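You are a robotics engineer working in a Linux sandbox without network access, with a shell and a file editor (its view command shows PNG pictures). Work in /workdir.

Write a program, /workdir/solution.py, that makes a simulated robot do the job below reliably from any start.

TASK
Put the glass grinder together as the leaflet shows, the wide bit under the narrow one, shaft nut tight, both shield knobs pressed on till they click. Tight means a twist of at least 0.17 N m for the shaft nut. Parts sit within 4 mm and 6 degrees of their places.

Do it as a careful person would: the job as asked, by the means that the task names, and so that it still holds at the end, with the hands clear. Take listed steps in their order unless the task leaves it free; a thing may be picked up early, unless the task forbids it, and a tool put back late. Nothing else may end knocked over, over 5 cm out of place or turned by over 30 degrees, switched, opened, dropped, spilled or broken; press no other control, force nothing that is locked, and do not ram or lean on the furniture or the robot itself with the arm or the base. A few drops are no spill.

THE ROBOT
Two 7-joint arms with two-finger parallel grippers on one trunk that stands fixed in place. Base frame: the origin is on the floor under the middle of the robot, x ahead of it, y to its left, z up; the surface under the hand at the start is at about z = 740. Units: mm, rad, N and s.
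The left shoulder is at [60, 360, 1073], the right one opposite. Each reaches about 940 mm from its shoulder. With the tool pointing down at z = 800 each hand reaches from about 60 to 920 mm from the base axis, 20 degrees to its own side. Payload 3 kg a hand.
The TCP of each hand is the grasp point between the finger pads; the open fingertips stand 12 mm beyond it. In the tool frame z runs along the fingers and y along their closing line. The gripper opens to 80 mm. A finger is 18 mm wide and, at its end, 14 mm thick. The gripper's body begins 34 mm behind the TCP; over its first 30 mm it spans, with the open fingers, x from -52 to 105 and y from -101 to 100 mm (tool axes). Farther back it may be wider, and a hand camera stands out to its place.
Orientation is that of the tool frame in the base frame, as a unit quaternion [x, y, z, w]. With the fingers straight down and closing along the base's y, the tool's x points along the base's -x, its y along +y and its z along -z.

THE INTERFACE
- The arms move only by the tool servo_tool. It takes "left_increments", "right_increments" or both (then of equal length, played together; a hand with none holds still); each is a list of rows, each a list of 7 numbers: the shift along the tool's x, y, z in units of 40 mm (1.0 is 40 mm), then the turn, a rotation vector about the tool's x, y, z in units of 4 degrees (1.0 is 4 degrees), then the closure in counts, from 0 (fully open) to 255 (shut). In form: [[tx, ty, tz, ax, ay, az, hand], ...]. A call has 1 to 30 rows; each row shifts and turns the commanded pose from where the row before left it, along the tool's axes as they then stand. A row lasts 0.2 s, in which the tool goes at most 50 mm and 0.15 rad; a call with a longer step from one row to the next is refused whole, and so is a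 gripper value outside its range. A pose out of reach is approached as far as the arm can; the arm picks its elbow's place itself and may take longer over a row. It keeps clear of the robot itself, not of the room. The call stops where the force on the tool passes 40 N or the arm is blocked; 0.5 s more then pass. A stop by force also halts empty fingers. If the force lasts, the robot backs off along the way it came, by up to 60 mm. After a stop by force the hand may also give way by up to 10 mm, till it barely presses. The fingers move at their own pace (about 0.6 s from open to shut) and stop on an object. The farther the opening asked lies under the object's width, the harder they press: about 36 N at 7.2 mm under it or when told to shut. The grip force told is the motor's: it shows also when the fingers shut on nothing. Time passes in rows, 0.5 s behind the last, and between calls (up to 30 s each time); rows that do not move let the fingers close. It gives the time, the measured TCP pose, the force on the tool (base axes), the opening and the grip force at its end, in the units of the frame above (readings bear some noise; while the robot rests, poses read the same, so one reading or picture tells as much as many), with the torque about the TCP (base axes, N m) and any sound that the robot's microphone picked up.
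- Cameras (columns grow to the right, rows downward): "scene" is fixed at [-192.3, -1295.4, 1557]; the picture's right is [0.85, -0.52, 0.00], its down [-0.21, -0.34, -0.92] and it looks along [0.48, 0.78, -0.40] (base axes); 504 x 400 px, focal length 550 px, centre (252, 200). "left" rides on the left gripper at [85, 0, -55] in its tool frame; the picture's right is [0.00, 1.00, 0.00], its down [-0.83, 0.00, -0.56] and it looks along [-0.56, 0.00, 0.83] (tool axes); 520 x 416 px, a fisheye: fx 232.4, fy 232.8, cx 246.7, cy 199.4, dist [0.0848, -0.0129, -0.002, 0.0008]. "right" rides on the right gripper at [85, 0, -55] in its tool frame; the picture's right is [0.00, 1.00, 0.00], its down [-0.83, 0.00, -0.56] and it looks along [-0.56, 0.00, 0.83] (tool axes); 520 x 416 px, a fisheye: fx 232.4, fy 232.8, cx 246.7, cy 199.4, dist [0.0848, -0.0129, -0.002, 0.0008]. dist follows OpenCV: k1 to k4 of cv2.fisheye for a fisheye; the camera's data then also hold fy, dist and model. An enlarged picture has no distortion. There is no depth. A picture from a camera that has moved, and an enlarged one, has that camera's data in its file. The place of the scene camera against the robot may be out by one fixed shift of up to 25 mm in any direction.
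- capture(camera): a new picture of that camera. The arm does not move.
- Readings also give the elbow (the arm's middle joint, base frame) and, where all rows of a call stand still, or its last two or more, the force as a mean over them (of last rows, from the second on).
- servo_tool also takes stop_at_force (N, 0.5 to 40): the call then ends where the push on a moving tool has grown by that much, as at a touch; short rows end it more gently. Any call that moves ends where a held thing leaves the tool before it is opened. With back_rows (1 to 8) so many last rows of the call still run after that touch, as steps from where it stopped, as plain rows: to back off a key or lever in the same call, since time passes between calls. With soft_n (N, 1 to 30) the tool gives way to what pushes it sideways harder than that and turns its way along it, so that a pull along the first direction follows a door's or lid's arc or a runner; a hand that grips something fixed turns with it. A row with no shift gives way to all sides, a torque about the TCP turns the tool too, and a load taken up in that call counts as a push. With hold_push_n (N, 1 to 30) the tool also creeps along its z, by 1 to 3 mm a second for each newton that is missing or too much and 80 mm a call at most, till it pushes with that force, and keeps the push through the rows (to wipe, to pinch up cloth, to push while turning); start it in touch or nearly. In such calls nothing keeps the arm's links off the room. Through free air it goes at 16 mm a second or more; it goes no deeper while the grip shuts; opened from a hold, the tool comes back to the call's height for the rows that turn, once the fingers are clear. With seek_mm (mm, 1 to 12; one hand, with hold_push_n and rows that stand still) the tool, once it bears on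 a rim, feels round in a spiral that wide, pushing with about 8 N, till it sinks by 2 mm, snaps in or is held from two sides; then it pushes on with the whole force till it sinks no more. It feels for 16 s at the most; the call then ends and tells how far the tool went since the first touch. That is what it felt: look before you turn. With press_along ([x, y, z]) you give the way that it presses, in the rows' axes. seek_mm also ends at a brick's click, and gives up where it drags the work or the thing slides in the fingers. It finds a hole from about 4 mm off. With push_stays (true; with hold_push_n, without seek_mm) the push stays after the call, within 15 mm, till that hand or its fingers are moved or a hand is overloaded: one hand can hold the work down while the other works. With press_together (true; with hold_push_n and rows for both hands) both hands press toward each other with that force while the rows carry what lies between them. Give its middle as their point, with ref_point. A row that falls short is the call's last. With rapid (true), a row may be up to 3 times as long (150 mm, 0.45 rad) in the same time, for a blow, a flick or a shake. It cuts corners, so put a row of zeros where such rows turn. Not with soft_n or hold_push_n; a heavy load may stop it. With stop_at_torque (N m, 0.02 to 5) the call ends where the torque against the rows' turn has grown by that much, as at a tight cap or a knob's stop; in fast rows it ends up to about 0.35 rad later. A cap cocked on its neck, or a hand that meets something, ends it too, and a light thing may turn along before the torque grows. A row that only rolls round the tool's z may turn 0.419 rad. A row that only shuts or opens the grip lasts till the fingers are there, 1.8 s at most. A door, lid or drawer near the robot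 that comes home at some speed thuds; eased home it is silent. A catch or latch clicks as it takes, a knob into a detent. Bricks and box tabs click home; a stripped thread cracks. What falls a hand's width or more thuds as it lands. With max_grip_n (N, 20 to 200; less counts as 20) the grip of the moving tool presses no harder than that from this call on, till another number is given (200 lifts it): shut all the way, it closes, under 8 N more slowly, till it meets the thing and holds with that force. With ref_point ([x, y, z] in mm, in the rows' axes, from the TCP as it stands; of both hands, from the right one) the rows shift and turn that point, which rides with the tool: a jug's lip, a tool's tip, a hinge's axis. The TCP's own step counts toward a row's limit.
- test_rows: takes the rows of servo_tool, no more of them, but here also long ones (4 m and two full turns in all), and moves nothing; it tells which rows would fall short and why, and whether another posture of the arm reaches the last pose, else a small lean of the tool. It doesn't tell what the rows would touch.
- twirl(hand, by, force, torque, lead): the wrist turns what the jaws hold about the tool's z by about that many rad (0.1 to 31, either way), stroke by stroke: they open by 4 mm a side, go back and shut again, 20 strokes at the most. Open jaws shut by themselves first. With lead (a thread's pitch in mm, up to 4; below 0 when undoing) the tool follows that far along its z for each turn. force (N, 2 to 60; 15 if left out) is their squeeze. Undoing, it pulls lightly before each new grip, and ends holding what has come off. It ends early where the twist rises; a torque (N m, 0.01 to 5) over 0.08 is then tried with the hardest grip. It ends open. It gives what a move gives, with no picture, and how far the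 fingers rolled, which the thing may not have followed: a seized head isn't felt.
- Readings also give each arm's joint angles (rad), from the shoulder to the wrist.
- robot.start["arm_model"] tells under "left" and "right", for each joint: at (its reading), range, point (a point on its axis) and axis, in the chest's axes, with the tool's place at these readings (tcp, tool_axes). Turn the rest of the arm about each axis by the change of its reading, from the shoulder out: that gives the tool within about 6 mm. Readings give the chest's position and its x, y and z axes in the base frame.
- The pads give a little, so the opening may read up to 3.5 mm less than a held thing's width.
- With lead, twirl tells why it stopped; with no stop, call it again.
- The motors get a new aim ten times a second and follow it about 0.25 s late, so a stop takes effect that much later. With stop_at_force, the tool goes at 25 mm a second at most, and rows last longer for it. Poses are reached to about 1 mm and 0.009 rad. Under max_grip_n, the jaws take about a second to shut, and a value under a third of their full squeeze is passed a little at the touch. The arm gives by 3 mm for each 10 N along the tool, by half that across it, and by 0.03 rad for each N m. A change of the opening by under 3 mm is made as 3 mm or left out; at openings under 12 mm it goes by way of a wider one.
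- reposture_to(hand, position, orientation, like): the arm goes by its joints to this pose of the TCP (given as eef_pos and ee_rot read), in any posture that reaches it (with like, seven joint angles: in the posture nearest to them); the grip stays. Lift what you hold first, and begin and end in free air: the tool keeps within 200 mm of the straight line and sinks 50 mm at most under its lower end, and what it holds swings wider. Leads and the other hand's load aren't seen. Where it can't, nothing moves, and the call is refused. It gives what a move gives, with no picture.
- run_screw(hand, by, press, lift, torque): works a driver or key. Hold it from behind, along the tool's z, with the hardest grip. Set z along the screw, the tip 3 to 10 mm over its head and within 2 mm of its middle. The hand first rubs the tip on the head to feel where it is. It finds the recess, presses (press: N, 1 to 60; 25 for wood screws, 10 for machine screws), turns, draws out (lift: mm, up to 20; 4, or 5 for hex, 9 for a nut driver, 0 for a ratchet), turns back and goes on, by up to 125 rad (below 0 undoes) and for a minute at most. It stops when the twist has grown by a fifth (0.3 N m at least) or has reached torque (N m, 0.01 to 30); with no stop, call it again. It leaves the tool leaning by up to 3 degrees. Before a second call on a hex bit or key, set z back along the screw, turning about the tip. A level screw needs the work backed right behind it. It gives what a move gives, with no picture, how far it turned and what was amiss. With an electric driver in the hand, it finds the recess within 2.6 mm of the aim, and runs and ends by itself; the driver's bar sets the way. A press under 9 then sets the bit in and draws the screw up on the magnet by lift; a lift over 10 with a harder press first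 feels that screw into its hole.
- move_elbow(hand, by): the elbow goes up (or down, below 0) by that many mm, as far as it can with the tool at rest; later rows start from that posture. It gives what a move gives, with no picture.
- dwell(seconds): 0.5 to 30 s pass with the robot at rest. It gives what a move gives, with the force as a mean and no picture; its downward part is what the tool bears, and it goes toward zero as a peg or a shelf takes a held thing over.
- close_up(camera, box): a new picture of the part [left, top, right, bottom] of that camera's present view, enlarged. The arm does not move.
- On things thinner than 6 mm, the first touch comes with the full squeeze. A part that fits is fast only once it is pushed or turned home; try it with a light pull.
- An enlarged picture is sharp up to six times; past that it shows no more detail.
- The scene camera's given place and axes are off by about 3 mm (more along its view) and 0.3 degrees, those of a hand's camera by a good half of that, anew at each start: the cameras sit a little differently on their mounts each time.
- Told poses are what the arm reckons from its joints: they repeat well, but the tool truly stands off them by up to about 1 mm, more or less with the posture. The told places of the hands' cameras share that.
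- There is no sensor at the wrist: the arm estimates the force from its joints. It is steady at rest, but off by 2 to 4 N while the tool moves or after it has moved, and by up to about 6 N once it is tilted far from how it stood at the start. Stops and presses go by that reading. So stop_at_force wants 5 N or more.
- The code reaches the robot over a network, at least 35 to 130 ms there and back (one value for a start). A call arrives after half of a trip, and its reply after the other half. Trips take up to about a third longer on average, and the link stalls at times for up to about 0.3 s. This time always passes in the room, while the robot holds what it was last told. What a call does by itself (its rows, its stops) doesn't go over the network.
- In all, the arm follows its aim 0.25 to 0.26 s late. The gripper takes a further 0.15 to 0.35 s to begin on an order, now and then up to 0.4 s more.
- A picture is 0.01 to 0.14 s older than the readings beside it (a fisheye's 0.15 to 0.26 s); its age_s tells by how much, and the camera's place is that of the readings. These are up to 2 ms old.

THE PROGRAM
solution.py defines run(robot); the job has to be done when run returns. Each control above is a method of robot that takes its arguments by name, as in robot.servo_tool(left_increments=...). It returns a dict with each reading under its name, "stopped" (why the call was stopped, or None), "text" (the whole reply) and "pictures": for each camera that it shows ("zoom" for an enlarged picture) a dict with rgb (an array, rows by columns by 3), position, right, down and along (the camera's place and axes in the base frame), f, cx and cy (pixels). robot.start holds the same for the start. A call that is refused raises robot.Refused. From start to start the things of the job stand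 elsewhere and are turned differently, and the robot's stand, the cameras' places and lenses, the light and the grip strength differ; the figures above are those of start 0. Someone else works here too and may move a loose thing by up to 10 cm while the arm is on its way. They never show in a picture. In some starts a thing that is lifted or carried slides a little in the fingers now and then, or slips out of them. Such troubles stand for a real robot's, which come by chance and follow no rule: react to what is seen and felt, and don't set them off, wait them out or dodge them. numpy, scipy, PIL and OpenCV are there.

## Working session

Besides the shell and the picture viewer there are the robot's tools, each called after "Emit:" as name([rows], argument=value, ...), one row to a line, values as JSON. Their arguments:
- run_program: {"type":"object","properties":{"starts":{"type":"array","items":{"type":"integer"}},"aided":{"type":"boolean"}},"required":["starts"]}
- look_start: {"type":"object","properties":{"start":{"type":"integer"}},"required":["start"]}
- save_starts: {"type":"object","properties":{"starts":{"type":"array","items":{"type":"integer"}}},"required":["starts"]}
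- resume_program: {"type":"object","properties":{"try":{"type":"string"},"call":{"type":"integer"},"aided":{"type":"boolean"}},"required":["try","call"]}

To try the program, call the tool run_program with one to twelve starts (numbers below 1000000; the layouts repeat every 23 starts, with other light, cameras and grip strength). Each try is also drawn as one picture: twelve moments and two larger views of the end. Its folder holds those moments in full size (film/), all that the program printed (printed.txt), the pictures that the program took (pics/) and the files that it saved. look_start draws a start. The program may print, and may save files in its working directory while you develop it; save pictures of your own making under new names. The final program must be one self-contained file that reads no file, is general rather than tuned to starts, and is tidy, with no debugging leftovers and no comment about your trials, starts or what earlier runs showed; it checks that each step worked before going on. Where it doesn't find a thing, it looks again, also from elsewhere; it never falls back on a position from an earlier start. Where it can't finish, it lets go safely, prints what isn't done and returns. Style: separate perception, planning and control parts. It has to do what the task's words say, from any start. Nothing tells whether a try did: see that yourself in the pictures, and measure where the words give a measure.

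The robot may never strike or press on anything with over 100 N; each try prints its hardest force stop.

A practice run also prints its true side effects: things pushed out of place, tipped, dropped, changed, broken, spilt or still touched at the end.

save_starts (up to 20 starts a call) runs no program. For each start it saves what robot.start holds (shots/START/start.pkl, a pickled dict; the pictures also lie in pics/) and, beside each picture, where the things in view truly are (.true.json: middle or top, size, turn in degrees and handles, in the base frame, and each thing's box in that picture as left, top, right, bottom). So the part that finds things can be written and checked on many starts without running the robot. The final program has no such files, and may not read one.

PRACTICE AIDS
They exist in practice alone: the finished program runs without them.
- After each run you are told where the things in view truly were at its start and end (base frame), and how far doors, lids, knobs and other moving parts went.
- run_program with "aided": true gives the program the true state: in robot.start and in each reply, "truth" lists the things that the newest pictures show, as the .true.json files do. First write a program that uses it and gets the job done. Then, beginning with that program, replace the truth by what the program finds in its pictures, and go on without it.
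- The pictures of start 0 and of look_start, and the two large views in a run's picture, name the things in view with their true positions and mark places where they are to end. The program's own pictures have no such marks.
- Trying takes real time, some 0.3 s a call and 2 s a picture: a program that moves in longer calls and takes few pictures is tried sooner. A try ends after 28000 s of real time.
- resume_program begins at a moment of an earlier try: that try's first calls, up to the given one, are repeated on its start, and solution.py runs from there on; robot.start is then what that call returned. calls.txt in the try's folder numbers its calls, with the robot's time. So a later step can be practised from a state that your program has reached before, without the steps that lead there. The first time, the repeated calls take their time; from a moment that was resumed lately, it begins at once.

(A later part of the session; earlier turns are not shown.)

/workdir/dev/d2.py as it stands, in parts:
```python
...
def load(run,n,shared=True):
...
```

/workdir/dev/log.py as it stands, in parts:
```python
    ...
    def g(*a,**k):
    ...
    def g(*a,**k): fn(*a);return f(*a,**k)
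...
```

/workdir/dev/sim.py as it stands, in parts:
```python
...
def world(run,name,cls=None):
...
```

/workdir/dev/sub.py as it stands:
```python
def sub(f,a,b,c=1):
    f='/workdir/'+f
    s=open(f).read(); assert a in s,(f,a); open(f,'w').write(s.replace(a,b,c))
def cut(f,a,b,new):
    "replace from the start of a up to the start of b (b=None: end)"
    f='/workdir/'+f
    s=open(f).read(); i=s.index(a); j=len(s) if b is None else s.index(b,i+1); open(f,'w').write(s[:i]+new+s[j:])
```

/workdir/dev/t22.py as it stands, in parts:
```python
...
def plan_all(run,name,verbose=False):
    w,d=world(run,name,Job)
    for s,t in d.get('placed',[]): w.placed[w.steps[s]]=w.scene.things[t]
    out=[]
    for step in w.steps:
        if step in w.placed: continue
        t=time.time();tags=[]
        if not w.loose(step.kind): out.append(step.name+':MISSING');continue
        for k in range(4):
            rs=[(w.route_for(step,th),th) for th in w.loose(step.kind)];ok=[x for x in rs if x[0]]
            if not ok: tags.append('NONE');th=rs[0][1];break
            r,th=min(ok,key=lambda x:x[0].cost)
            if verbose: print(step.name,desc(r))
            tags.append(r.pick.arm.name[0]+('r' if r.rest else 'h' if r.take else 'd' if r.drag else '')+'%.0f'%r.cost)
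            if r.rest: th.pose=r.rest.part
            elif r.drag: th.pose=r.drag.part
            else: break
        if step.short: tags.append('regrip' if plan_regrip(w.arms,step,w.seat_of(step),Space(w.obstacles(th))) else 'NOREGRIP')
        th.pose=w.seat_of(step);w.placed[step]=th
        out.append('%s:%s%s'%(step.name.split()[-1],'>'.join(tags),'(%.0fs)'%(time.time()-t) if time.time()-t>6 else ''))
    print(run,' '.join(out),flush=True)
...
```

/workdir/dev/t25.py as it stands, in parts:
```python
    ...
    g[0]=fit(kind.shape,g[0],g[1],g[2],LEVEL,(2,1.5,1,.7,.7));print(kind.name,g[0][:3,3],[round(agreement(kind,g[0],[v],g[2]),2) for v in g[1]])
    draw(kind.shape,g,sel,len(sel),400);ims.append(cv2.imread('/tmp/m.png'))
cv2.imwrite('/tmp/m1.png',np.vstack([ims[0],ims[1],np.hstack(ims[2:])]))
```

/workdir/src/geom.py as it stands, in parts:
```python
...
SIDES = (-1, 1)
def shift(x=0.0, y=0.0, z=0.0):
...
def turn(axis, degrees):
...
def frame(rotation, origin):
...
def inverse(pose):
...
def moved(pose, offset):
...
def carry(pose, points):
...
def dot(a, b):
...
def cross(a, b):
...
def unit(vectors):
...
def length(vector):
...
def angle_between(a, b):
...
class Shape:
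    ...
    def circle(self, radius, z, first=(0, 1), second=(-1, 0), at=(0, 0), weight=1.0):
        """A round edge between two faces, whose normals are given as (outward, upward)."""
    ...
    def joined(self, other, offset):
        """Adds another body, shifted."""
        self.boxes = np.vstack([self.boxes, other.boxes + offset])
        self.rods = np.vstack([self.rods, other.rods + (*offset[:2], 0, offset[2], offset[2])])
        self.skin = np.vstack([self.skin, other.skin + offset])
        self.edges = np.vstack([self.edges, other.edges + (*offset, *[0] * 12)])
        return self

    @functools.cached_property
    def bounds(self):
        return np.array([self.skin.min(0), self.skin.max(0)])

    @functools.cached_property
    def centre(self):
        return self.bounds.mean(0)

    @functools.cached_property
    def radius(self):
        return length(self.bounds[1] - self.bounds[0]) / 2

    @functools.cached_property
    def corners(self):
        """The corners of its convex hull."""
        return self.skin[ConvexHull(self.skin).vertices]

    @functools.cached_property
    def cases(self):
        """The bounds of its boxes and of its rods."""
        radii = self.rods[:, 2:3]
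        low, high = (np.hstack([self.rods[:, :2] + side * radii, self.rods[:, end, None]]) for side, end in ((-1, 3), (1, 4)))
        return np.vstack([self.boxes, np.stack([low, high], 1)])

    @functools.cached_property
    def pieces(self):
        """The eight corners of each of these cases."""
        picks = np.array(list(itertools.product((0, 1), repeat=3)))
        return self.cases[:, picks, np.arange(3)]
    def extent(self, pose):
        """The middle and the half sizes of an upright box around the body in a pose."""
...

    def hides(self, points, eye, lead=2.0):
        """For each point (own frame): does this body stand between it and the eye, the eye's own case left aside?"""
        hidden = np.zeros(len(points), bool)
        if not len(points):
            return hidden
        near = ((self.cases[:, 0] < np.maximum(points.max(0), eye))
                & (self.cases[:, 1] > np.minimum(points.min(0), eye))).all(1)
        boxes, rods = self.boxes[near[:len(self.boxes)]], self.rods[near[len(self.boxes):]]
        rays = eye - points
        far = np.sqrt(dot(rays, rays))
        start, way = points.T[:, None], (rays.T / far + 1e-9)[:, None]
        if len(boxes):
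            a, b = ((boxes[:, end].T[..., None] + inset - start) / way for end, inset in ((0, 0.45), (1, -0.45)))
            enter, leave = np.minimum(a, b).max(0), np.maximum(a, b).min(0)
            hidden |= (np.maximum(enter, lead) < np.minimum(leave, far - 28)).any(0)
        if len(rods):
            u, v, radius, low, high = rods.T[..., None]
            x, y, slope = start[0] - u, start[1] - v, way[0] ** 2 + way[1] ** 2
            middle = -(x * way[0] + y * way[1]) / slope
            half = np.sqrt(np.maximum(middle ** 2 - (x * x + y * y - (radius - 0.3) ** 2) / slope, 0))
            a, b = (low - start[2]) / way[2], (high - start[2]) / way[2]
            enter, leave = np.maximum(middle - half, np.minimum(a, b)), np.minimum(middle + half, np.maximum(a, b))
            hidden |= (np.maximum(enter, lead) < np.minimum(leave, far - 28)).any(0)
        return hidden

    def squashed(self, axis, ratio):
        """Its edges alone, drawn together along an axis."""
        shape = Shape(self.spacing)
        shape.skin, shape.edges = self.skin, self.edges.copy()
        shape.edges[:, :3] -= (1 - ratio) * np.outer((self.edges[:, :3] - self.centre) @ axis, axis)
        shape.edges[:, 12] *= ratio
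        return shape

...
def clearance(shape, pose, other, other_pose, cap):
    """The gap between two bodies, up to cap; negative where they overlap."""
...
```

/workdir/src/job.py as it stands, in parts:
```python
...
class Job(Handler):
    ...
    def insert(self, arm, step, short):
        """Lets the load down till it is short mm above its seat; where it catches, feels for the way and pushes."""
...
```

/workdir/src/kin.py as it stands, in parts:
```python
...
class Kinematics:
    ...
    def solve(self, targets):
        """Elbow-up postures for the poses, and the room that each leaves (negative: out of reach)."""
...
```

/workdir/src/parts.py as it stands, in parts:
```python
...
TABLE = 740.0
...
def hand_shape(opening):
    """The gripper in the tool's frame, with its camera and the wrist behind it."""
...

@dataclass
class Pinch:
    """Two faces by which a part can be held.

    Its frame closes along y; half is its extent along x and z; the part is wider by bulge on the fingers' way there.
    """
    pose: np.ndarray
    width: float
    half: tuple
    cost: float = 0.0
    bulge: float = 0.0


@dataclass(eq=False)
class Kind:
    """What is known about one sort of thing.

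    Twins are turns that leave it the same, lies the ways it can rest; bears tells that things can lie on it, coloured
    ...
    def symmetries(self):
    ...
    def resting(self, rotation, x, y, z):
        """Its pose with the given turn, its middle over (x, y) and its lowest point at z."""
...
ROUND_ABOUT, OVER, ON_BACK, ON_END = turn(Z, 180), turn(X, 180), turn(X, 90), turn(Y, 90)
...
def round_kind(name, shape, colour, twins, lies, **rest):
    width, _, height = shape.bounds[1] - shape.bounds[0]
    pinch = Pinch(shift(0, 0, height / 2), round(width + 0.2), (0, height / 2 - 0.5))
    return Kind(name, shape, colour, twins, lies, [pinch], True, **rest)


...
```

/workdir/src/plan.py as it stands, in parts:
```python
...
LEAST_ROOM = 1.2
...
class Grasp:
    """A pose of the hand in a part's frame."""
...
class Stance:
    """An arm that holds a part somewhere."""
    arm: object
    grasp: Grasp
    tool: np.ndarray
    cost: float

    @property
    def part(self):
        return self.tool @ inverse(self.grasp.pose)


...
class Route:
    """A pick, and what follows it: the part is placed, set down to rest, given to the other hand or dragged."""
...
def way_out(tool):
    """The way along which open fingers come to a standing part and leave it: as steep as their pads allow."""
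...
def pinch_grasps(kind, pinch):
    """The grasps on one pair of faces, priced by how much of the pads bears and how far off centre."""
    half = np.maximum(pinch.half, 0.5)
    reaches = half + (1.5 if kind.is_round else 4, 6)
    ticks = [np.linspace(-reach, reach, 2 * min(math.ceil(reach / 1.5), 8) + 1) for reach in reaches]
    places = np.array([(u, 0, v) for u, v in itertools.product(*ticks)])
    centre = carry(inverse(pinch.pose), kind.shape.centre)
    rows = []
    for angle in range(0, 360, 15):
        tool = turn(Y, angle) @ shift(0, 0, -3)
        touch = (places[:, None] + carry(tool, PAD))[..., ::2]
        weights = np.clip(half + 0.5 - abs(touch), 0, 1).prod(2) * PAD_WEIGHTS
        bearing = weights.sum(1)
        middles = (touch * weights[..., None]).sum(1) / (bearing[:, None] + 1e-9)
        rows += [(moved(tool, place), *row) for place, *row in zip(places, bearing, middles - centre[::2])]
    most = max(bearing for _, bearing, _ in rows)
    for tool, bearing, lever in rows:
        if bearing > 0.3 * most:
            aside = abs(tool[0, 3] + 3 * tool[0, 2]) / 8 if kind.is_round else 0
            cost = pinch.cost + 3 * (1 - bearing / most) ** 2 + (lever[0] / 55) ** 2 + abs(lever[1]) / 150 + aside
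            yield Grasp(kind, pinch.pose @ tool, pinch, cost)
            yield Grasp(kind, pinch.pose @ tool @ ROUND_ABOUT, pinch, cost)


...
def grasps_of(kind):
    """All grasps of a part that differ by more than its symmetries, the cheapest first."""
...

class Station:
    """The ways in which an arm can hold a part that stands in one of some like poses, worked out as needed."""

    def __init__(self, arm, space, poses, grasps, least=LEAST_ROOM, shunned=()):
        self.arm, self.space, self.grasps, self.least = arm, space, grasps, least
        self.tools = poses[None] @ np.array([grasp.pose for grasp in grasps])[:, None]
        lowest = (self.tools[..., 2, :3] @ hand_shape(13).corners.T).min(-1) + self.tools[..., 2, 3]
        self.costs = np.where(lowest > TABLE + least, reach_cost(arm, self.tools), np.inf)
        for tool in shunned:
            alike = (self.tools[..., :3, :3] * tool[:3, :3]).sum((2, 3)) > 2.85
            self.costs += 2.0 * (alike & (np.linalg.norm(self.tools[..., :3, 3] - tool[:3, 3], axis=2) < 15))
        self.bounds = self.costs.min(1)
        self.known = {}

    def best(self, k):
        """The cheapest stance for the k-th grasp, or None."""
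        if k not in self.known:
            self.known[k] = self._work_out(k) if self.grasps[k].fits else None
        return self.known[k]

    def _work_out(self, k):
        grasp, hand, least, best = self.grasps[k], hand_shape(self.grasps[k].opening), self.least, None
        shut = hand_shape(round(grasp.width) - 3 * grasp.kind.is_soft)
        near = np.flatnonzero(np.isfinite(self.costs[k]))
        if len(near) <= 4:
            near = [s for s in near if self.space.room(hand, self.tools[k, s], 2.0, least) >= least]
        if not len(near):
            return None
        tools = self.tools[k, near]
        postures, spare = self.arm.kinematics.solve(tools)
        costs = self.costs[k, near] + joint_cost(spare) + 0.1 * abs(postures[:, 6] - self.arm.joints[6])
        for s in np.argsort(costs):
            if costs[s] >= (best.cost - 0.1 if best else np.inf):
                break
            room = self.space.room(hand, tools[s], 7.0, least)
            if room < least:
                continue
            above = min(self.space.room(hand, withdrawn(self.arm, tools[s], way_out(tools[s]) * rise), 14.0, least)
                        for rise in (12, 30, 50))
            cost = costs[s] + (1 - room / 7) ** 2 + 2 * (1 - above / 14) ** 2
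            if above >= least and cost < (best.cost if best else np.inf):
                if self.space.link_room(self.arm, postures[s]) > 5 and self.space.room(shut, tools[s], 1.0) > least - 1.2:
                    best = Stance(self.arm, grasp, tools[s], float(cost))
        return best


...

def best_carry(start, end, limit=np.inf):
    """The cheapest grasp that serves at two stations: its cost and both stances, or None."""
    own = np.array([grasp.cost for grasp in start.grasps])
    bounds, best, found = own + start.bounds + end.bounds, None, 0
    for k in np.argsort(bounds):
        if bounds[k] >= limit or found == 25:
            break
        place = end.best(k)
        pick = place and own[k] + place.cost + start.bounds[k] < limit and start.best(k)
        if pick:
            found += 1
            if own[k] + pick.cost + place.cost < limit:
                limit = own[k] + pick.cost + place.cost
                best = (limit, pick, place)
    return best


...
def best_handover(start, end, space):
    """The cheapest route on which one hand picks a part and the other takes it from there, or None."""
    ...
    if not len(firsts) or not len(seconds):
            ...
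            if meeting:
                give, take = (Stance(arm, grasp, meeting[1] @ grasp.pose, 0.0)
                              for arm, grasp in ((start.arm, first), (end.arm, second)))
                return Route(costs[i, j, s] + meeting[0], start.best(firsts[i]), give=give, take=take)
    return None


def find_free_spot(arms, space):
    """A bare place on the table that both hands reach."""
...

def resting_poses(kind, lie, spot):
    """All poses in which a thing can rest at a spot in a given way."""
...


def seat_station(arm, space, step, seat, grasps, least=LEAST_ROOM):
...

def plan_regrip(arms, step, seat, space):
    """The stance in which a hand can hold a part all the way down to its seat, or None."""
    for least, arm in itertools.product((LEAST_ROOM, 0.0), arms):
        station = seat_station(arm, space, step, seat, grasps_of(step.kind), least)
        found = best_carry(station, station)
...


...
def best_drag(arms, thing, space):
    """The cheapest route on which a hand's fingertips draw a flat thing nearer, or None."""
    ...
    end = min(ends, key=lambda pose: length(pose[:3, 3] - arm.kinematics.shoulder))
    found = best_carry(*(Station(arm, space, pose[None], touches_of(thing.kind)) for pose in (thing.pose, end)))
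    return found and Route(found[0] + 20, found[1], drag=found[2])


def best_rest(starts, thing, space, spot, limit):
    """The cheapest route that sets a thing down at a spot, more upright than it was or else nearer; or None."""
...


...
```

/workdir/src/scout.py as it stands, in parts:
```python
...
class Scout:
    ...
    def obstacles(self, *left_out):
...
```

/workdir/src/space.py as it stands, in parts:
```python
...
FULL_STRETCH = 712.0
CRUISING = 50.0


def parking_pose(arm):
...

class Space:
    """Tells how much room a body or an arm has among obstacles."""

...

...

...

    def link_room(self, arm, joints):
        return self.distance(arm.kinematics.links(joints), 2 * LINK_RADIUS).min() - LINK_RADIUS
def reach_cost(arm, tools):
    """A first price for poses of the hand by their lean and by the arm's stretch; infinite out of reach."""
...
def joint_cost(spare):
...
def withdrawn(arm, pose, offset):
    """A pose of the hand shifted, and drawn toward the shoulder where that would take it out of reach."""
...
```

```bash
cd /workdir/dev; python3 chk.py ../runs/037_* 2>&1 | cut -c1-200; mkdir -p ../runs/S; for k in $(seq 0 22); do d=$(ls -d ../runs/036_start$k ../runs/037_start$k 2>/dev/null | tail -1); ln -sfn $(realpath $d) ../runs/s$k; done; cat t26.py | head -30; cat d2.py | head -30
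```

```text
start0 mean [ 0.8 -0.   0.9] sd [0.5 0.6 0.7] ['water tray [2. 1. 1.]', 'work grid [2. 0. 2.]'] nut/knobs [1, 2] low [] mish 0 cpu 16 real 252 mem 192
start1 mean [-0.4 -0.1  0. ] sd [0.4 0.4 0.9] [] nut/knobs [1, 2] low ['shield.45', 'knob.08', 'knob.08'] mish 0 cpu 18 real 271 mem 192
start10 mean [-0.  -0.1  0.3] sd [0.4 0.3 0.6] [] nut/knobs [1, 2] low [] mish 0 cpu 16 real 259 mem 193
start21 mean [-0.2  0.2 -0.3] sd [0.3 0.3 0.6] [] nut/knobs [1, 2] low [] mish 0 cpu 14 real 240 mem 191
start22 mean [0.2 0.1 1.1] sd [0.6 0.6 0.7] ['work grid [-1.  1.  3.]'] nut/knobs [1, 2] low ['shield.14', 'bit.09'] mish 0 cpu 16 real 257 mem 192
start3 mean [-0.9 -0.1  0.2] sd [0.5 1.  0.6] [] nut/knobs [1, 2] low [] mish 0 cpu 15 real 237 mem 197
start4 mean [-0.1 -0.3 -0.2] sd [0.6 0.4 0.5] [] nut/knobs [1, 2] low ['shield.57'] mish 0 cpu 17 real 259 mem 194
start5 mean [-0.1 -0.2  0.3] sd [0.3 0.3 0.8] [] nut/knobs [1, 2] low [] mish 0 cpu 16 real 251 mem 193
start6 mean [-0.2  0.4  0.7] sd [0.3 0.3 0.5] [] nut/knobs [1, 2] low [] mish 0 cpu 15 real 256 mem 196
start7 mean [-0.2  0.1  0.1] sd [0.3 0.3 0.7] [] nut/knobs [1, 2] low ['shield.48', 'shield.27', 'bit.00', 'bit.00'] mish 0 cpu 22 real 289 mem 196
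start8 mean [-0.   0.5 -0.1] sd [0.2 0.3 1.2] ['narrow guard [ 0.  1. -3.]'] nut/knobs [1, 2] low [] mish 0 cpu 15 real 243 mem 193
from d2 import *
def sc_of(run):
    d=pickle.load(open(f'/workdir/runs/{run}/scene.pkl','rb'));sc=Scene();sc.high=d['high']
    sc.things=[Thing(KN[k],T) for k,T in d['things']];return sc,d
def overviews(run):
    sc,d=sc_of(run);vs=[load(run,n) for n in range(6,24)]
    for v in vs: v.camera.gain=d['gains'][v.side=='right'];v.camera.mount=d['mounts'][v.side=='right']
    return sc,vs
if __name__=='__main__':
    ims=[]
    for run in sys.argv[1:]:
        sc,vs=overviews(run);print(sc.high);sc.things=sc.things[:9]
        cells=sc.cells(4.0)+Z*2
        acc=np.zeros((*cells.shape[:2],3));n=np.zeros(cells.shape[:2])
        for v in vs:
            px=v.project(cells);ok=v.shows(px)*sample(v.uncovered(sc.pieces(())),px);acc+=sample(v.rgb,px)*ok[...,None];n+=ok
        im=(acc/(n[...,None]+1e-3))[::-1,::-1,::-1].astype(np.uint8);g=(255*votes(cells,'grey',vs,sc.pieces(()))[::-1,::-1]).astype(np.uint8)
        ims.append(np.hstack([im,cv2.cvtColor(g,cv2.COLOR_GRAY2BGR)]))
    W=max(i.shape[1] for i in ims);cv2.imwrite('/tmp/m1.png',cv2.resize(np.vstack([np.pad(i,((0,0),(0,W-i.shape[1]),(0,0))) for i in ims]),None,fx=1.7,fy=1.7))
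from data import *
from scout import *
import parts
KN={k.name:k for k in vars(parts).values() if isinstance(k,Kind)}
_c={}
def cam(run,h):
    if (run,h) not in _c:
        st=pickle.load(open('/workdir/shots/0/start.pkl','rb'));_c[run,h]=Camera(st['pictures'][h])
    return _c[run,h]
def load(run,n,shared=True):
    d=pickle.load(open(f'/workdir/runs/{run}/v{n:03d}.pkl','rb'));p=dict(d['pic']);p['rgb']=cv2.imdecode(p['rgb'],1)
    c=cam(run,d['hand']);c.mount=d['mount'].copy();c.gain=d['gain']
    v=View(p,d['pos'],d['opening'],c);v.n=n;v.d=d;v.side=d['hand']
    v.things=[Thing(KN[k],T) for k,T in d['things']];v.truth=d['truth']
    v.held=[(KN[k],T) for h,k,T in d['hold'] if h==d['hand']]
    return v
def scene_of(v):
    sc=Scene();sc.things=list(v.things);return sc
def show(run,ns,cols=3,size=520,marks=True):
    ims=[]
    for n in ns:
        v=load(run,n)
        held=[k for k,T in v.held]
        b=[t.body for t in v.things]+[(k.shape,v.tool@T) for k,T in v.held]
        im=overlay(v,[],1)
        if marks:
            im=cv2.resize((255*(v.rgb[:,:,::-1]/255.)**.75).astype(np.uint8),None,fx=1,fy=1)
            for i,(shape,pose) in enumerate(b):
                if carry(inverse(v.pose),carry(pose,shape.centre))[2]<20: continue
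                P,o,w,c,sh=v.outline(shape,pose,[v.hand]+b[:i]+b[i+1:],500)
```

```bash
cd /workdir/dev; (timeout 560 python3 t22.py s0 s1 s2 s3 s4 s5 s6 s7 s8 s9 s10 s11 > /tmp/p1.txt 2>&1 &  timeout 560 python3 t22.py s12 s13 s14 s15 s16 s17 s18 s19 s20 s21 s22 > /tmp/p2.txt 2>&1; wait); cat /tmp/p1.txt /tmp/p2.txt
```

```text
s0 tray:l1 seal:l1>regrip(9s) block:NONE(34s) sponge:lr6>l1(31s) bit:l2 bit:l1 nut:rr3>l1 grid:l1 grid:l2 fence:r2 guard:r3 guard:r1 guard:l5 post:r1 post:l1 shield:l0 knob:r1 knob:l2
s1 tray:l1 seal:l1>regrip(12s) block:l2 sponge:r5 bit:NONE(6s) bit:l1 nut:l1 grid:l1 grid:l1 fence:r2 guard:rh2 guard:rh2 guard:r1 post:l1 post:r1 shield:l0 knob:l1 knob:r1
s2 tray:l1 seal:NONE>regrip(10s) block:rr6>l1(32s) sponge:l0 bit:l2 bit:NONE nut:l1 grid:l1 grid:l2 fence:r2 guard:r4 guard:rh3 guard:r4 post:l1 post:r1 shield:l0 knob:l2(13s) knob:NONE(10s)
s3 tray:l1 seal:l2>regrip(10s) block:rr10>r4(28s) sponge:l0 bit:l2 bit:NONE nut:l2 grid:l2 grid:l4 fence:l1 guard:r3 guard:r2 guard:rh2 post:r1 post:l1 shield:l0 knob:l1 knob:l2
s4 tray:l1 seal:l1>regrip(8s) block:l1 sponge:l0 bit:l3 bit:l2(9s) nut:l1 grid:l1 grid:ld22>l1 fence:r1 guard:rh2 guard:rh2 guard:r1 post:l1 post:r1 shield:l0 knob:l1 knob:r2
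s5 tray:l1 seal:l1>regrip(8s) block:NONE sponge:r1 bit:NONE bit:r1 nut:rr5>l1 grid:l1 grid:l1 fence:l1 guard:r0 guard:r0 guard:r1 post:r1 post:l1 shield:l2 knob:r1 knob:l2
s6 tray:l1 seal:l1>regrip(21s) block:NONE(13s) sponge:l1 bit:l2 bit:l3(18s) nut:l2 grid:l2 grid:ld23>l2 fence:NONE guard:r0 guard:r1 guard:r1 post:l1 post:r1 shield:l1 knob:l1 knob:r1
s7 tray:l1 seal:l1>regrip(14s) block:rr3>l1(12s) sponge:r3 bit:l5 bit:r4 nut:rr4>l1 grid:l2 grid:l3 fence:l1 guard:r1 guard:rh2 guard:r0 post:l1 post:r1 shield:l0 knob:l2 knob:r1
s12 tray:l1 seal:l1>regrip(15s) block:r4 sponge:l0 bit:l2 bit:l2 nut:l1 grid:l1 grid:ld22>l1 fence:NONE guard:l2 guard:l1 guard:l2 post:l1 post:l1 shield:l0 knob:l1 knob:l1
s13 tray:l1 seal:l1>regrip(9s) block:rr9>lr6>l1(35s) sponge:NONE(42s) bit:r3 bit:r1 nut:lr4>r1 grid:l1 grid:ld22>l2 fence:MISSING guard:r1 guard:r1 guard:r0 post:r1 post:r1 shield:l0 knob:r1 knob:r1
s14 tray:l1 seal:l1>regrip(10s) block:lr4>l1(18s) sponge:r0 bit:r2 bit:l1 nut:l1 grid:l1 grid:l1 fence:NONE guard:r1 guard:r1 guard:r2 post:r1 post:l1 shield:l0 knob:r1(7s) knob:r3
s15 tray:l1 seal:l1>regrip(9s) block:NONE(11s) sponge:NONE(28s) bit:l3(6s) bit:r3 nut:l1 grid:l2 grid:l2 fence:l1 guard:r5 guard:rh2 guard:r0 post:l1 post:r1 shield:l0 knob:l1(10s) knob:r6(7s)
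s16 tray:l1 seal:r2>regrip(9s) block:NONE sponge:lr8>l0(74s) bit:l2 bit:r2(7s) nut:l1 grid:l1 grid:ld22>l2 fence:r1 guard:r2 guard:l2 guard:r0 post:l1 post:r1 shield:l1 knob:r3 knob:r6
s17 tray:l1 seal:rr4>l1>regrip(9s) block:l1 sponge:l1 bit:l2 bit:r2 nut:rr3>l1 grid:l2 grid:ld23>l1 fence:l1 guard:r1 guard:r2 guard:r1 post:l1 post:r1 shield:l0 knob:l1 knob:l2
s18 tray:l1 seal:NONE>regrip(13s) block:r4 sponge:lr3>l0(14s) bit:l2(6s) bit:r1 nut:l1 grid:l2 grid:l2 fence:NONE guard:r4 guard:rh2 guard:r1 post:l1 post:r1 shield:l0 knob:r3(6s) knob:r3
s19 tray:l1 seal:l1>regrip(10s) block:r2 sponge:r0 bit:r2 bit:r1 nut:r1 grid:l1 grid:ld22>l2 fence:NONE guard:r1 guard:r1 guard:r1 post:r1 post:r1 shield:l0 knob:r2 knob:r5
```

```bash
cd /workdir/dev; cat > tmap.py <<'E'
from sim import *
COL=dict(teal=(140,140,0),wood=(120,170,210),white=(235,235,235),grey=(150,150,150),red=(0,0,230),brass=(40,150,190),black=(0,0,0),blue=(230,80,0),yellow=(0,220,230),orange=(0,130,255))
def draw(w,box=(350,1060,-480,420),s=0.62,title='',hands=()):
    x0,x1,y0,y1=box;im=np.full((int((x1-x0)*s),int((y1-y0)*s),3),205,np.uint8)
    P=lambda p:np.round(np.stack([(y1-p[...,1])*s,(x1-p[...,0])*s],-1)*16).astype(np.int32)
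    ps=[]
    for t in w.scene.things:
        for pc in carry(t.pose,t.kind.shape.pieces): ps.append((pc[:,2].max(),pc,COL[t.kind.colour]))
    for sh,T in w.scene.fixtures[3:]:
        for pc in carry(T,sh.pieces): ps.append((0,pc,(180,180,180)))
    for z,pc,c in sorted(ps,key=lambda p:p[0]):
        h=cv2.convexHull(P(pc));cv2.fillConvexPoly(im,h,c,cv2.LINE_AA,4);cv2.polylines(im,[h],True,tuple(int(.6*v) for v in c),1,cv2.LINE_AA,4)
    for sh,T in hands:
        for pc in carry(T,sh.pieces)[:12]: cv2.polylines(im,[cv2.convexHull(P(pc))],True,(200,0,200),1,cv2.LINE_AA,4)
    for a in w.arms:
        for r in (800,883): cv2.circle(im,tuple(map(int,P(a.kinematics.shoulder))),int(r*s*16),(0,120,0),1,cv2.LINE_AA,4)
    cv2.putText(im,title,(4,16),0,.55,(0,0,160),2);im[:,-1]=0;im[-1]=0
    return im
def mont(ims,c):
    while len(ims)%c: ims.append(ims[0]*0)
    cv2.imwrite('/tmp/m.png',np.vstack([np.hstack(ims[i:i+c]) for i in range(0,len(ims),c)]))
if __name__=='__main__':
    mont([draw(world(r,'scene.pkl')[0],title=r) for r in sys.argv[1:]],3)
E
python3 tmap.py s0 s1 s2 s3 s5 s6 s8 s9 s12
```

```text
(no output)
```

View /tmp/m.png

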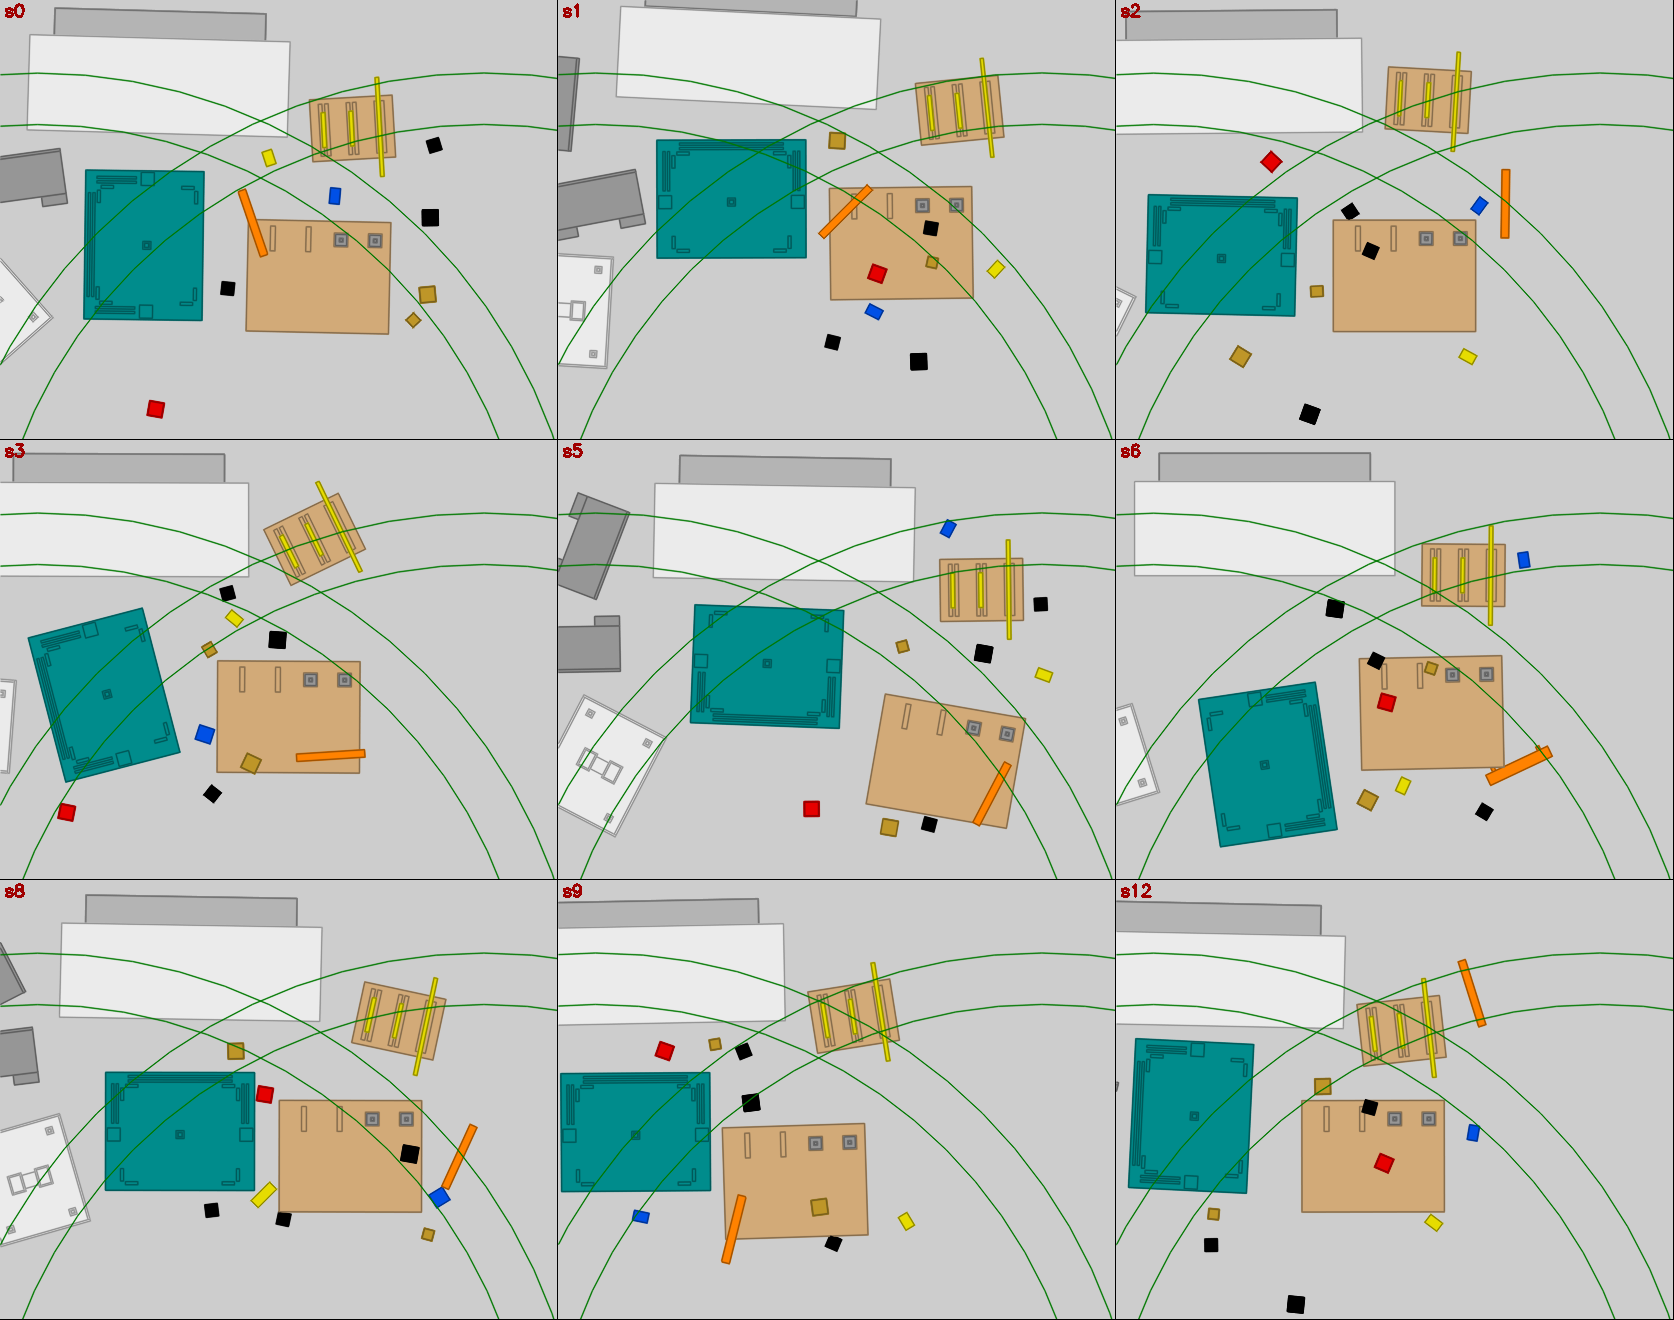

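```bash
cd /workdir/dev; cp -r ../src /tmp/src_ctx6; cat > /tmp/ed.py <<'E'
from sub import *
cut('src/geom.py','    def hides(self, points, eye','    def squashed','''    def crossings(self, starts, ways, near):
        """How far along each ray (own frame) it enters, and leaves, each of the chosen cases."""
        boxes, rods = self.boxes[near[:len(self.boxes)]], self.rods[near[len(self.boxes):]]
        start, way = starts.T[:, None], (ways.T + 1e-9)[:, None]
        if len(boxes):
            a, b = ((boxes[:, end].T[..., None] + inset - start) / way for end, inset in ((0, 0.45), (1, -0.45)))
            yield np.minimum(a, b).max(0), np.maximum(a, b).min(0)
        if len(rods):
            u, v, radius, low, high = rods.T[..., None]
            x, y, slope = start[0] - u, start[1] - v, way[0] ** 2 + way[1] ** 2
            middle = -(x * way[0] + y * way[1]) / slope
            half = np.sqrt(np.maximum(middle ** 2 - (x * x + y * y - (radius - 0.3) ** 2) / slope, 0))
            a, b = (low - start[2]) / way[2], (high - start[2]) / way[2]
            yield np.maximum(middle - half, np.minimum(a, b)), np.minimum(middle + half, np.maximum(a, b))

    def hides(self, points, eye, lead=2.0):
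        """For each point (own frame): does this body stand between it and the eye, the eye's own case left aside?"""
        hidden = np.zeros(len(points), bool)
        if not len(points):
            return hidden
        near = ((self.cases[:, 0] < np.maximum(points.max(0), eye))
                & (self.cases[:, 1] > np.minimum(points.min(0), eye))).all(1)
        rays = eye - points
        far = np.sqrt(dot(rays, rays))
        for enter, leave in self.crossings(points, rays / far[:, None], near):
            hidden |= (np.maximum(enter, lead) < np.minimum(leave, far - 28)).any(0)
        return hidden

    def tops(self, pose, points):
        """How far above each point the top of the body in a pose is; minus infinity beside it."""
        crossings = self.crossings(carry(inverse(pose), points), pose[2:3, :3], np.ones(len(self.cases), bool))
        return np.max([np.where(enter < leave, leave, -np.inf).max(0) for enter, leave in crossings], axis=0)

''')
sub('src/space.py','''CRUISING = 50.0
''','''CRUISING = 50.0
MAP_CORNER, MAP_CELL, MAP_SIZE = np.array([200.0, -700.0]), 2.0, (520, 880)
''')
sub('src/space.py','''class Space:
''','''@functools.lru_cache(60)
def relief(shape, *numbers):
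    """The window of the height map that a body covers, and its heights there; the numbers are its pose."""
    pose = np.reshape(numbers, (4, 4))
    middle, half = shape.extent(pose)[:, :2]
    window = tuple(map(slice, *(np.clip((middle + side * half - MAP_CORNER) // MAP_CELL + (side > 0), 0, MAP_SIZE).astype(int)
                                for side in SIDES)))
    cells = (np.moveaxis(np.mgrid[window], 0, -1) + 0.5) * MAP_CELL + MAP_CORNER
    return window, np.array([shape.tops(pose, np.pad(row, ((0, 0), (0, 1)))) for row in cells], np.float32).reshape(cells.shape[:2])


class Space:
''')
sub('src/space.py','''    def link_room(self''','''    @functools.cached_property
    def heights(self):
        heights = np.zeros(MAP_SIZE, np.float32)
        for shape, pose in self.bodies:
            window, tops = relief(shape, *pose.ravel())
            heights[window] = np.maximum(heights[window], tops)
        return heights

    def is_under(self, shape, poses):
        """A quick, rough test for many poses of a body: do the obstacles stay below it?"""
        left = np.arange(len(poses))
        for stride in (97, 23, 5):
            points, kept = shape.skin[::stride].T, [left[:0]]
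            for batch in np.array_split(left, len(left) * points.size // 300000 + 1):
                x, y, z = (poses[batch, :3, :3] @ points + poses[batch, :3, 3:]).swapaxes(0, 1)
                cells = [((values - low) / MAP_CELL).astype(int) for values, low in zip((x, y), MAP_CORNER)]
                kept.append(batch[(self.heights.take(cells[0] * MAP_SIZE[1] + cells[1], mode="clip") < z).all(1)])
            left = np.concatenate(kept)
        return np.isin(np.arange(len(poses)), left)

    def link_room(self''')
E
python3 /tmp/ed.py; cat > /tmp/t.py <<'E'
import sys;sys.path.insert(0,'/workdir/dev')
from t22 import *
for k in KN.values():
    if k.pinches:
        t=time.time();g=grasps_of(k);print(k.name,len(g),len(k.symmetries),'%.1fs'%(time.time()-t),sum(x.fits for x in g[::20])*20)
w,d=world('s2','scene.pkl',Job);sp=Space(w.obstacles());t=time.time();sp.heights;print(time.time()-t,len(hand_shape(20).skin))
E
python3 /tmp/t.py
```

```text
water tray 18336 2 0.5s 1560
work grid 9360 1 0.2s 500
eye shield 7800 2 0.4s 580
shaft seal 840 48 0.1s 840
wide bit 708 48 0.1s 720
narrow bit 716 48 0.1s 720
shaft nut 860 48 0.1s 860
shield knob 1640 24 0.1s 1640
shield post 1800 24 0.1s 980
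filler block 5860 4 0.7s 5860
wick sponge 6380 4 0.7s 6120
wide guard 2700 4 0.3s 820
narrow guard 4256 4 0.4s 2380
fence 9072 2 0.5s 4620Traceback (most recent call last):
  File "/tmp/ed.py", line 1, in <module>
    from sub import *
ModuleNotFoundError: No module named 'sub'
Traceback (most recent call last):
  File "/tmp/t.py", line 6, in <module>
    w,d=world('s2','scene.pkl',Job);sp=Space(w.obstacles());t=time.time();sp.heights;print(time.time()-t,len(hand_shape(20).skin))
                                                                          ^^^^^^^^^^
AttributeError: 'Space' object has no attribute 'heights'
```

```bash
cd /workdir/dev; export PYTHONPATH=/workdir/dev; python3 /tmp/ed.py; cat > /tmp/ed.py <<'E'
from sub import *
sub('src/parts.py','''    pinch = Pinch(shift(0, 0, height / 2), round(width + 0.2), (0, height / 2 - 0.5))
    return Kind(name, shape, colour, twins, lies, [pinch], True, **rest)''','''    middle = shift(0, 0, height / 2)
    pinches = [Pinch(middle, round(width + 0.2), (0, height / 2 - 0.5)),
               Pinch(middle @ ON_BACK, height, (0.4 * width, 0.4 * width), 1.0)]
    return Kind(name, shape, colour, twins, lies, pinches, True, **rest)''')
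sub('src/parts.py','''@dataclass
class Pinch:''','''@dataclass(eq=False)
class Pinch:''')
sub('src/parts.py','''    bulge: float = 0.0

''','''    bulge: float = 0.0

    def about(self, rotation):
        """A turn in its frame, as a turn in the part's."""
        return self.pose @ rotation @ inverse(self.pose)

''')
sub('src/plan.py','''    """An arm that holds a part somewhere."""
    arm: object
    grasp: Grasp
    tool: np.ndarray
    cost: float
''','''    """An arm that holds a part somewhere, and how wide its fingers part there."""
    arm: object
    grasp: Grasp
    tool: np.ndarray
    cost: float
    opening: int
''')
sub('src/plan.py','''    half = np.maximum(pinch.half, 0.5)
    reaches = half + (1.5 if kind.is_round else 4, 6)
    ticks = [np.linspace(-reach, reach, 2 * min(math.ceil(reach / 1.5), 8) + 1) for reach in reaches]
''','''    half, is_round = np.maximum(pinch.half, 0.5), pinch.half[0] == 0
    reaches, most_ticks = half + (1.5 if is_round else 4, 6), 6 if kind.can_be_set_down else 8
    ticks = [np.linspace(-reach, reach, 2 * min(math.ceil(reach / 1.5), most_ticks) + 1) for reach in reaches]
''')
sub('src/plan.py',"/ 8 if kind.is_round else 0","/ 8 if is_round else 0")
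cut('src/plan.py','class Station:','def best_carry','''class Station:
    """The ways in which an arm can hold a part that stands in one of some poses, worked out as needed.

    poses_for(pinch) gives those poses, and by how many degrees each is askew to how the part truly lies.
    """

    def __init__(self, arm, space, poses_for, grasps, among=True, least=LEAST_ROOM, shunned=(), part=None):
        self.arm, self.space, self.grasps, self.least, self.part = arm, space, grasps, least, part
        self.poses_for, self.costs, self.known = functools.lru_cache(None)(poses_for), {}, {}
        self.bounds, among = np.full(len(grasps), np.inf), np.broadcast_to(among, len(grasps))
        for pinch in {grasp.pinch for grasp in grasps}:
            numbers = np.flatnonzero(among & [grasp.pinch is pinch for grasp in grasps])
            poses, skews = self.poses_for(pinch)
            for batch in np.array_split(numbers, len(numbers) * len(poses) // 30000 + 1) if len(numbers) else ():
                tools = poses[None] @ np.array([grasps[k].pose for k in batch])[:, None]
                costs = self._price(tools, hand_shape(grasps[batch[0]].opening), shunned) + (skews / 14) ** 2
                self.bounds[batch] = costs.min(1)
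                self.costs.update((k, row.astype(np.float32)) for k, row in zip(batch, costs) if row.min() < np.inf)

    def _price(self, tools, hand, shunned):
        lowest = (tools[..., 2, :3] @ hand.corners.T).min(-1) + tools[..., 2, 3]
        costs = np.where(lowest > TABLE + self.least, reach_cost(self.arm, tools), np.inf)
        near = np.isfinite(costs)
        if near.sum() > 200:
            costs[near] += np.where(self.space.is_under(hand, tools[near]), 0, np.inf)
        for tool in shunned:
            alike = (tools[..., :3, :3] * tool[:3, :3]).sum((2, 3)) > 2.85
            costs += 2.0 * (alike & (np.linalg.norm(tools[..., :3, 3] - tool[:3, 3], axis=2) < 15))
        return costs

    def best(self, k):
        """The cheapest stance for the k-th grasp, or None."""
        if k not in self.known:
            self.known[k] = self._work_out(k) if self.grasps[k].fits else None
        return self.known[k]

    def _work_out(self, k):
        grasp, (poses, skews) = self.grasps[k], self.poses_for(self.grasps[k].pinch)
        stances = []
        for s in np.argsort(self.costs[k])[:min(16, np.isfinite(self.costs[k]).sum())]:
            opening = min(grasp.opening + round(0.45 * skews[s]), 80)
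            stance = Stance(self.arm, grasp, poses[s] @ grasp.pose, self.costs[k][s], opening)
            stance.cost += self._squeeze(stance)
            stances += [stance] if stance.cost < np.inf else []
        if stances:
            postures, spare = self.arm.kinematics.solve([stance.tool for stance in stances])
            for stance, joints, cost in zip(stances, postures, joint_cost(spare)):
                is_free = cost < np.inf and self.space.link_room(self.arm, joints) > 5
                stance.cost += cost + 0.1 * abs(joints[6] - self.arm.joints[6]) if is_free else np.inf
        return min((stance for stance in stances if stance.cost < np.inf), key=lambda stance: stance.cost, default=None)

    def _squeeze(self, stance):
        """A price for how narrowly the hand gets to a stance and shuts there; infinite if it does not."""
        grasp, tool, hand, least = stance.grasp, stance.tool, hand_shape(stance.opening), self.least
        room = self.space.room(hand, tool, 7.0, least)
        if room < least or self.part and clearance(hand, tool, *self.part, 3.0) < 2.0:
            return np.inf
        above = min(self.space.room(hand, withdrawn(self.arm, tool, way_out(tool) * rise), 14.0, least) for rise in (12, 30, 50))
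        if above < least or self.space.room(hand_shape(round(grasp.width) - 3 * grasp.kind.is_soft), tool, 1.0) < least - 1.2:
            return np.inf
        return (1 - room / 7) ** 2 + 2 * (1 - above / 14) ** 2


def exactly(poses):
    """For a station: the same poses whatever the pinch, and none of them askew."""
    return lambda pinch: (poses, np.zeros(len(poses)))


def roughly(thing):
    """For a station: the poses into which the closing fingers can swing or tip a thing."""
    def poses_for(pinch):
        pairs = list(itertools.product((0, -8, 8, -16, 16, -26, 26), repeat=2))
        pairs = [pair for pair in pairs if length(pair) < (28 if thing.kind.can_be_set_down else 17)]
        true = thing.pose @ thing.kind.symmetries
        poses = true[:, None] @ np.array([pinch.about(turn(X, a) @ turn(Z, b)) for a, b in pairs])
        tips = abs((poses - true[:, None])[..., 2, :3] @ pinch.pose[:3, 1])
        return poses[tips < 0.3], np.tile([length(pair) for pair in pairs], (len(true), 1))[tips < 0.3]
    return poses_for


def dropping(kind, lie, spot):
    """For a station: the poses at a spot out of which a thing, let go, settles between the fingers in a given way."""
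    def poses_for(pinch):
        poses, skews = [], []
        for twin in kind.symmetries[::len(kind.symmetries) // len(kind.twins) // 2 if kind.is_round else 1]:
            level = carry(lie @ twin, kind.shape.corners) @ np.array([np.cross(Z, (lie @ twin @ pinch.pose)[:3, 1]), Z]).T
            steady = math.degrees(math.atan2(*np.ptp(level, axis=0))) / 2
            for tilt, yaw in itertools.product((0, -steady / 2, steady / 2, -steady, steady), range(0, 360, 20)):
                poses.append(kind.resting(turn(Z, yaw) @ lie @ twin @ pinch.about(turn(Y, tilt)), *spot))
                skews.append(16 * abs(tilt) / (steady + 1e-9))
        return np.array(poses), np.array(skews)
    return poses_for


class Held:
    """Stands in for a station where the part is in a hand already."""

    def __init__(self, arm):
        self.arm, self.bounds = arm, np.zeros(1)
        self.grasps = [Grasp(arm.load.kind, inverse(arm.hold), arm.grasp.pinch)]
        self.grasps[0].fits = True

    def best(self, k):
        return Stance(self.arm, self.grasps[k], self.arm.pose, 0.0, self.grasps[k].opening)


''')
sub('src/plan.py','Stance(arm, grasp, meeting[1] @ grasp.pose, 0.0)','Stance(arm, grasp, meeting[1] @ grasp.pose, 0.0, grasp.opening)')
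cut('src/plan.py','def resting_poses','def plan_regrip','''def seat_station(arm, space, step, seat, grasps, among=True, least=LEAST_ROOM):
    if step.screwed:
        among = among & np.array([abs(grasp.pose[2, 2]) > 0.995 and length(grasp.pose[:2, 3]) < 2 for grasp in grasps])
    return Station(arm, space, exactly(seat @ step.kind.symmetries), grasps, among, least)


''')
sub('src/plan.py',"grasps_of(step.kind), least)","grasps_of(step.kind), least=least)")
sub('src/plan.py',"Station(arm, space, pose[None], touches_of","Station(arm, space, exactly(pose[None]), touches_of")
cut('src/plan.py','def best_rest',None,'''def best_rest(start, thing, space, spot, limit):
    """The cheapest route that sets a thing down at a spot, more upright than it was or else nearer; or None."""
    kind, best = thing.kind, None
    tilt = min(angle_between((thing.pose @ twin)[:3, 2], Z) for twin in kind.twins)
    most = tilt + (-20 if length((thing.centre - spot)[:2]) < 60 else 20)
    for lie in kind.lies:
        its_tilt = min(angle_between((lie @ twin)[:3, 2], Z) for twin in kind.twins)
        detour = 2.0 + its_tilt / 15
        if (its_tilt < most or start.arm.load) and detour + start.bounds.min() < limit:
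            end = Station(start.arm, space, dropping(kind, lie, spot), start.grasps, start.bounds < np.inf)
            found = best_carry(start, end, limit - detour)
            if found:
                limit = found[0] + detour
                best = Route(limit, found[1], rest=found[2])
    return best


def best_route(arms, starts, thing, step, seat, space):
    """The cheapest route from some stations to a thing's seat or toward it, or None."""
    kind, best = thing.kind, Route(np.inf, None)
    is_held = starts[0].arm.load is thing
    for start in starts:
        end = seat_station(start.arm, space, step, seat, start.grasps, start.bounds < np.inf, -0.5 if is_held else LEAST_ROOM)
        found = best_carry(start, end, best.cost)
        best = Route(found[0], found[1], place=found[2]) if found else best
    for start in starts if best.cost >= (np.inf if is_held else 6.0) else ():
        if kind.can_be_set_down:
            best = best_rest(start, thing, space, find_free_spot(arms, space), best.cost) or best
        elif not kind.bears or is_held:
            route = best_handover(start, seat_station(arms[start.arm is arms[0]], space, step, seat, grasps_of(kind)), space)
            best = route if route and route.cost < best.cost else best
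    return best if best.pick else None


def plan_route(arms, thing, step, seat, space, shunned):
    """How to bring a thing, held or not, to its seat or nearer to it; None if no hand can do that."""
    kind, seat = thing.kind, moved(seat, Z * step.short)
    held = [Held(arm) for arm in arms if arm.load is thing]
    starts = held or [Station(arm, space, exactly(thing.pose @ kind.symmetries), grasps_of(kind), shunned=shunned) for arm in arms]
    route = best_route(arms, starts, thing, step, seat, space)
    if held or route and route.pick.cost < 4:
        return route
    if kind.bears:
        return route or best_drag(arms, thing, space)
    starts = [Station(arm, space, roughly(thing), grasps_of(kind), shunned=shunned, part=thing.body) for arm in arms]
    return best_route(arms, starts, thing, step, seat, space) or route
''')
sub('src/plan.py',"Route(costs[i, j, s] + meeting[0],","Route(costs[i, j, s] + meeting[0] + 2.0,")
E
python3 /tmp/ed.py; python3 /tmp/t.py | tail -12; sed -i 's/if r.rest: th.pose=r.rest.part/if r.rest: th.pose=settled(th.kind,r.rest.part)/' t22.py; cat >> ../src/plan.py <<'E'


def settled(kind, pose):
    """The pose in which a thing comes to rest on the table from nearly such a one."""
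    ups = [(lie @ twin)[2, :3] for lie in kind.lies for twin in kind.symmetries]
    up = pose[:3, :3] @ max(ups, key=lambda up: up @ pose[2, :3])
    rotation = turn(unit(np.cross(up, Z)), angle_between(up, Z)) @ frame(pose[:3, :3], 0)
    return kind.resting(rotation, *carry(pose, kind.shape.centre)[:2], TABLE)
E
timeout 500 python3 t22.py s0 s1 s2
```

```text
Traceback (most recent call last):
  File "/tmp/t.py", line 2, in <module>
    from t22 import *
  File "/workdir/dev/t22.py", line 1, in <module>
    from sim import *
  File "/workdir/dev/sim.py", line 2, in <module>
    from d2 import *
  File "/workdir/dev/d2.py", line 1, in <module>
    from data import *
  File "/workdir/dev/data.py", line 9, in <module>
    from survey import *
  File "/workdir/src/survey.py", line 1, in <module>
    from vision import *
  File "/workdir/src/vision.py", line 1, in <module>
    from parts import *
  File "/workdir/src/parts.py", line 1, in <module>
    from geom import *
  File "/workdir/src/geom.py", line 7, in <module>
    import cv2
ModuleNotFoundError: No module named 'cv2'
Traceback (most recent call last):
  File "/workdir/dev/t22.py", line 1, in <module>
    from sim import *
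  File "/workdir/dev/sim.py", line 2, in <module>
    from d2 import *
  File "/workdir/dev/d2.py", line 1, in <module>
    from data import *
  File "/workdir/dev/data.py", line 9, in <module>
    from survey import *
  File "/workdir/src/survey.py", line 1, in <module>
    from vision import *
  File "/workdir/src/vision.py", line 1, in <module>
    from parts import *
  File "/workdir/src/parts.py", line 1, in <module>
    from geom import *
  File "/workdir/src/geom.py", line 7, in <module>
    import cv2
ModuleNotFoundError: No module named 'cv2'
```

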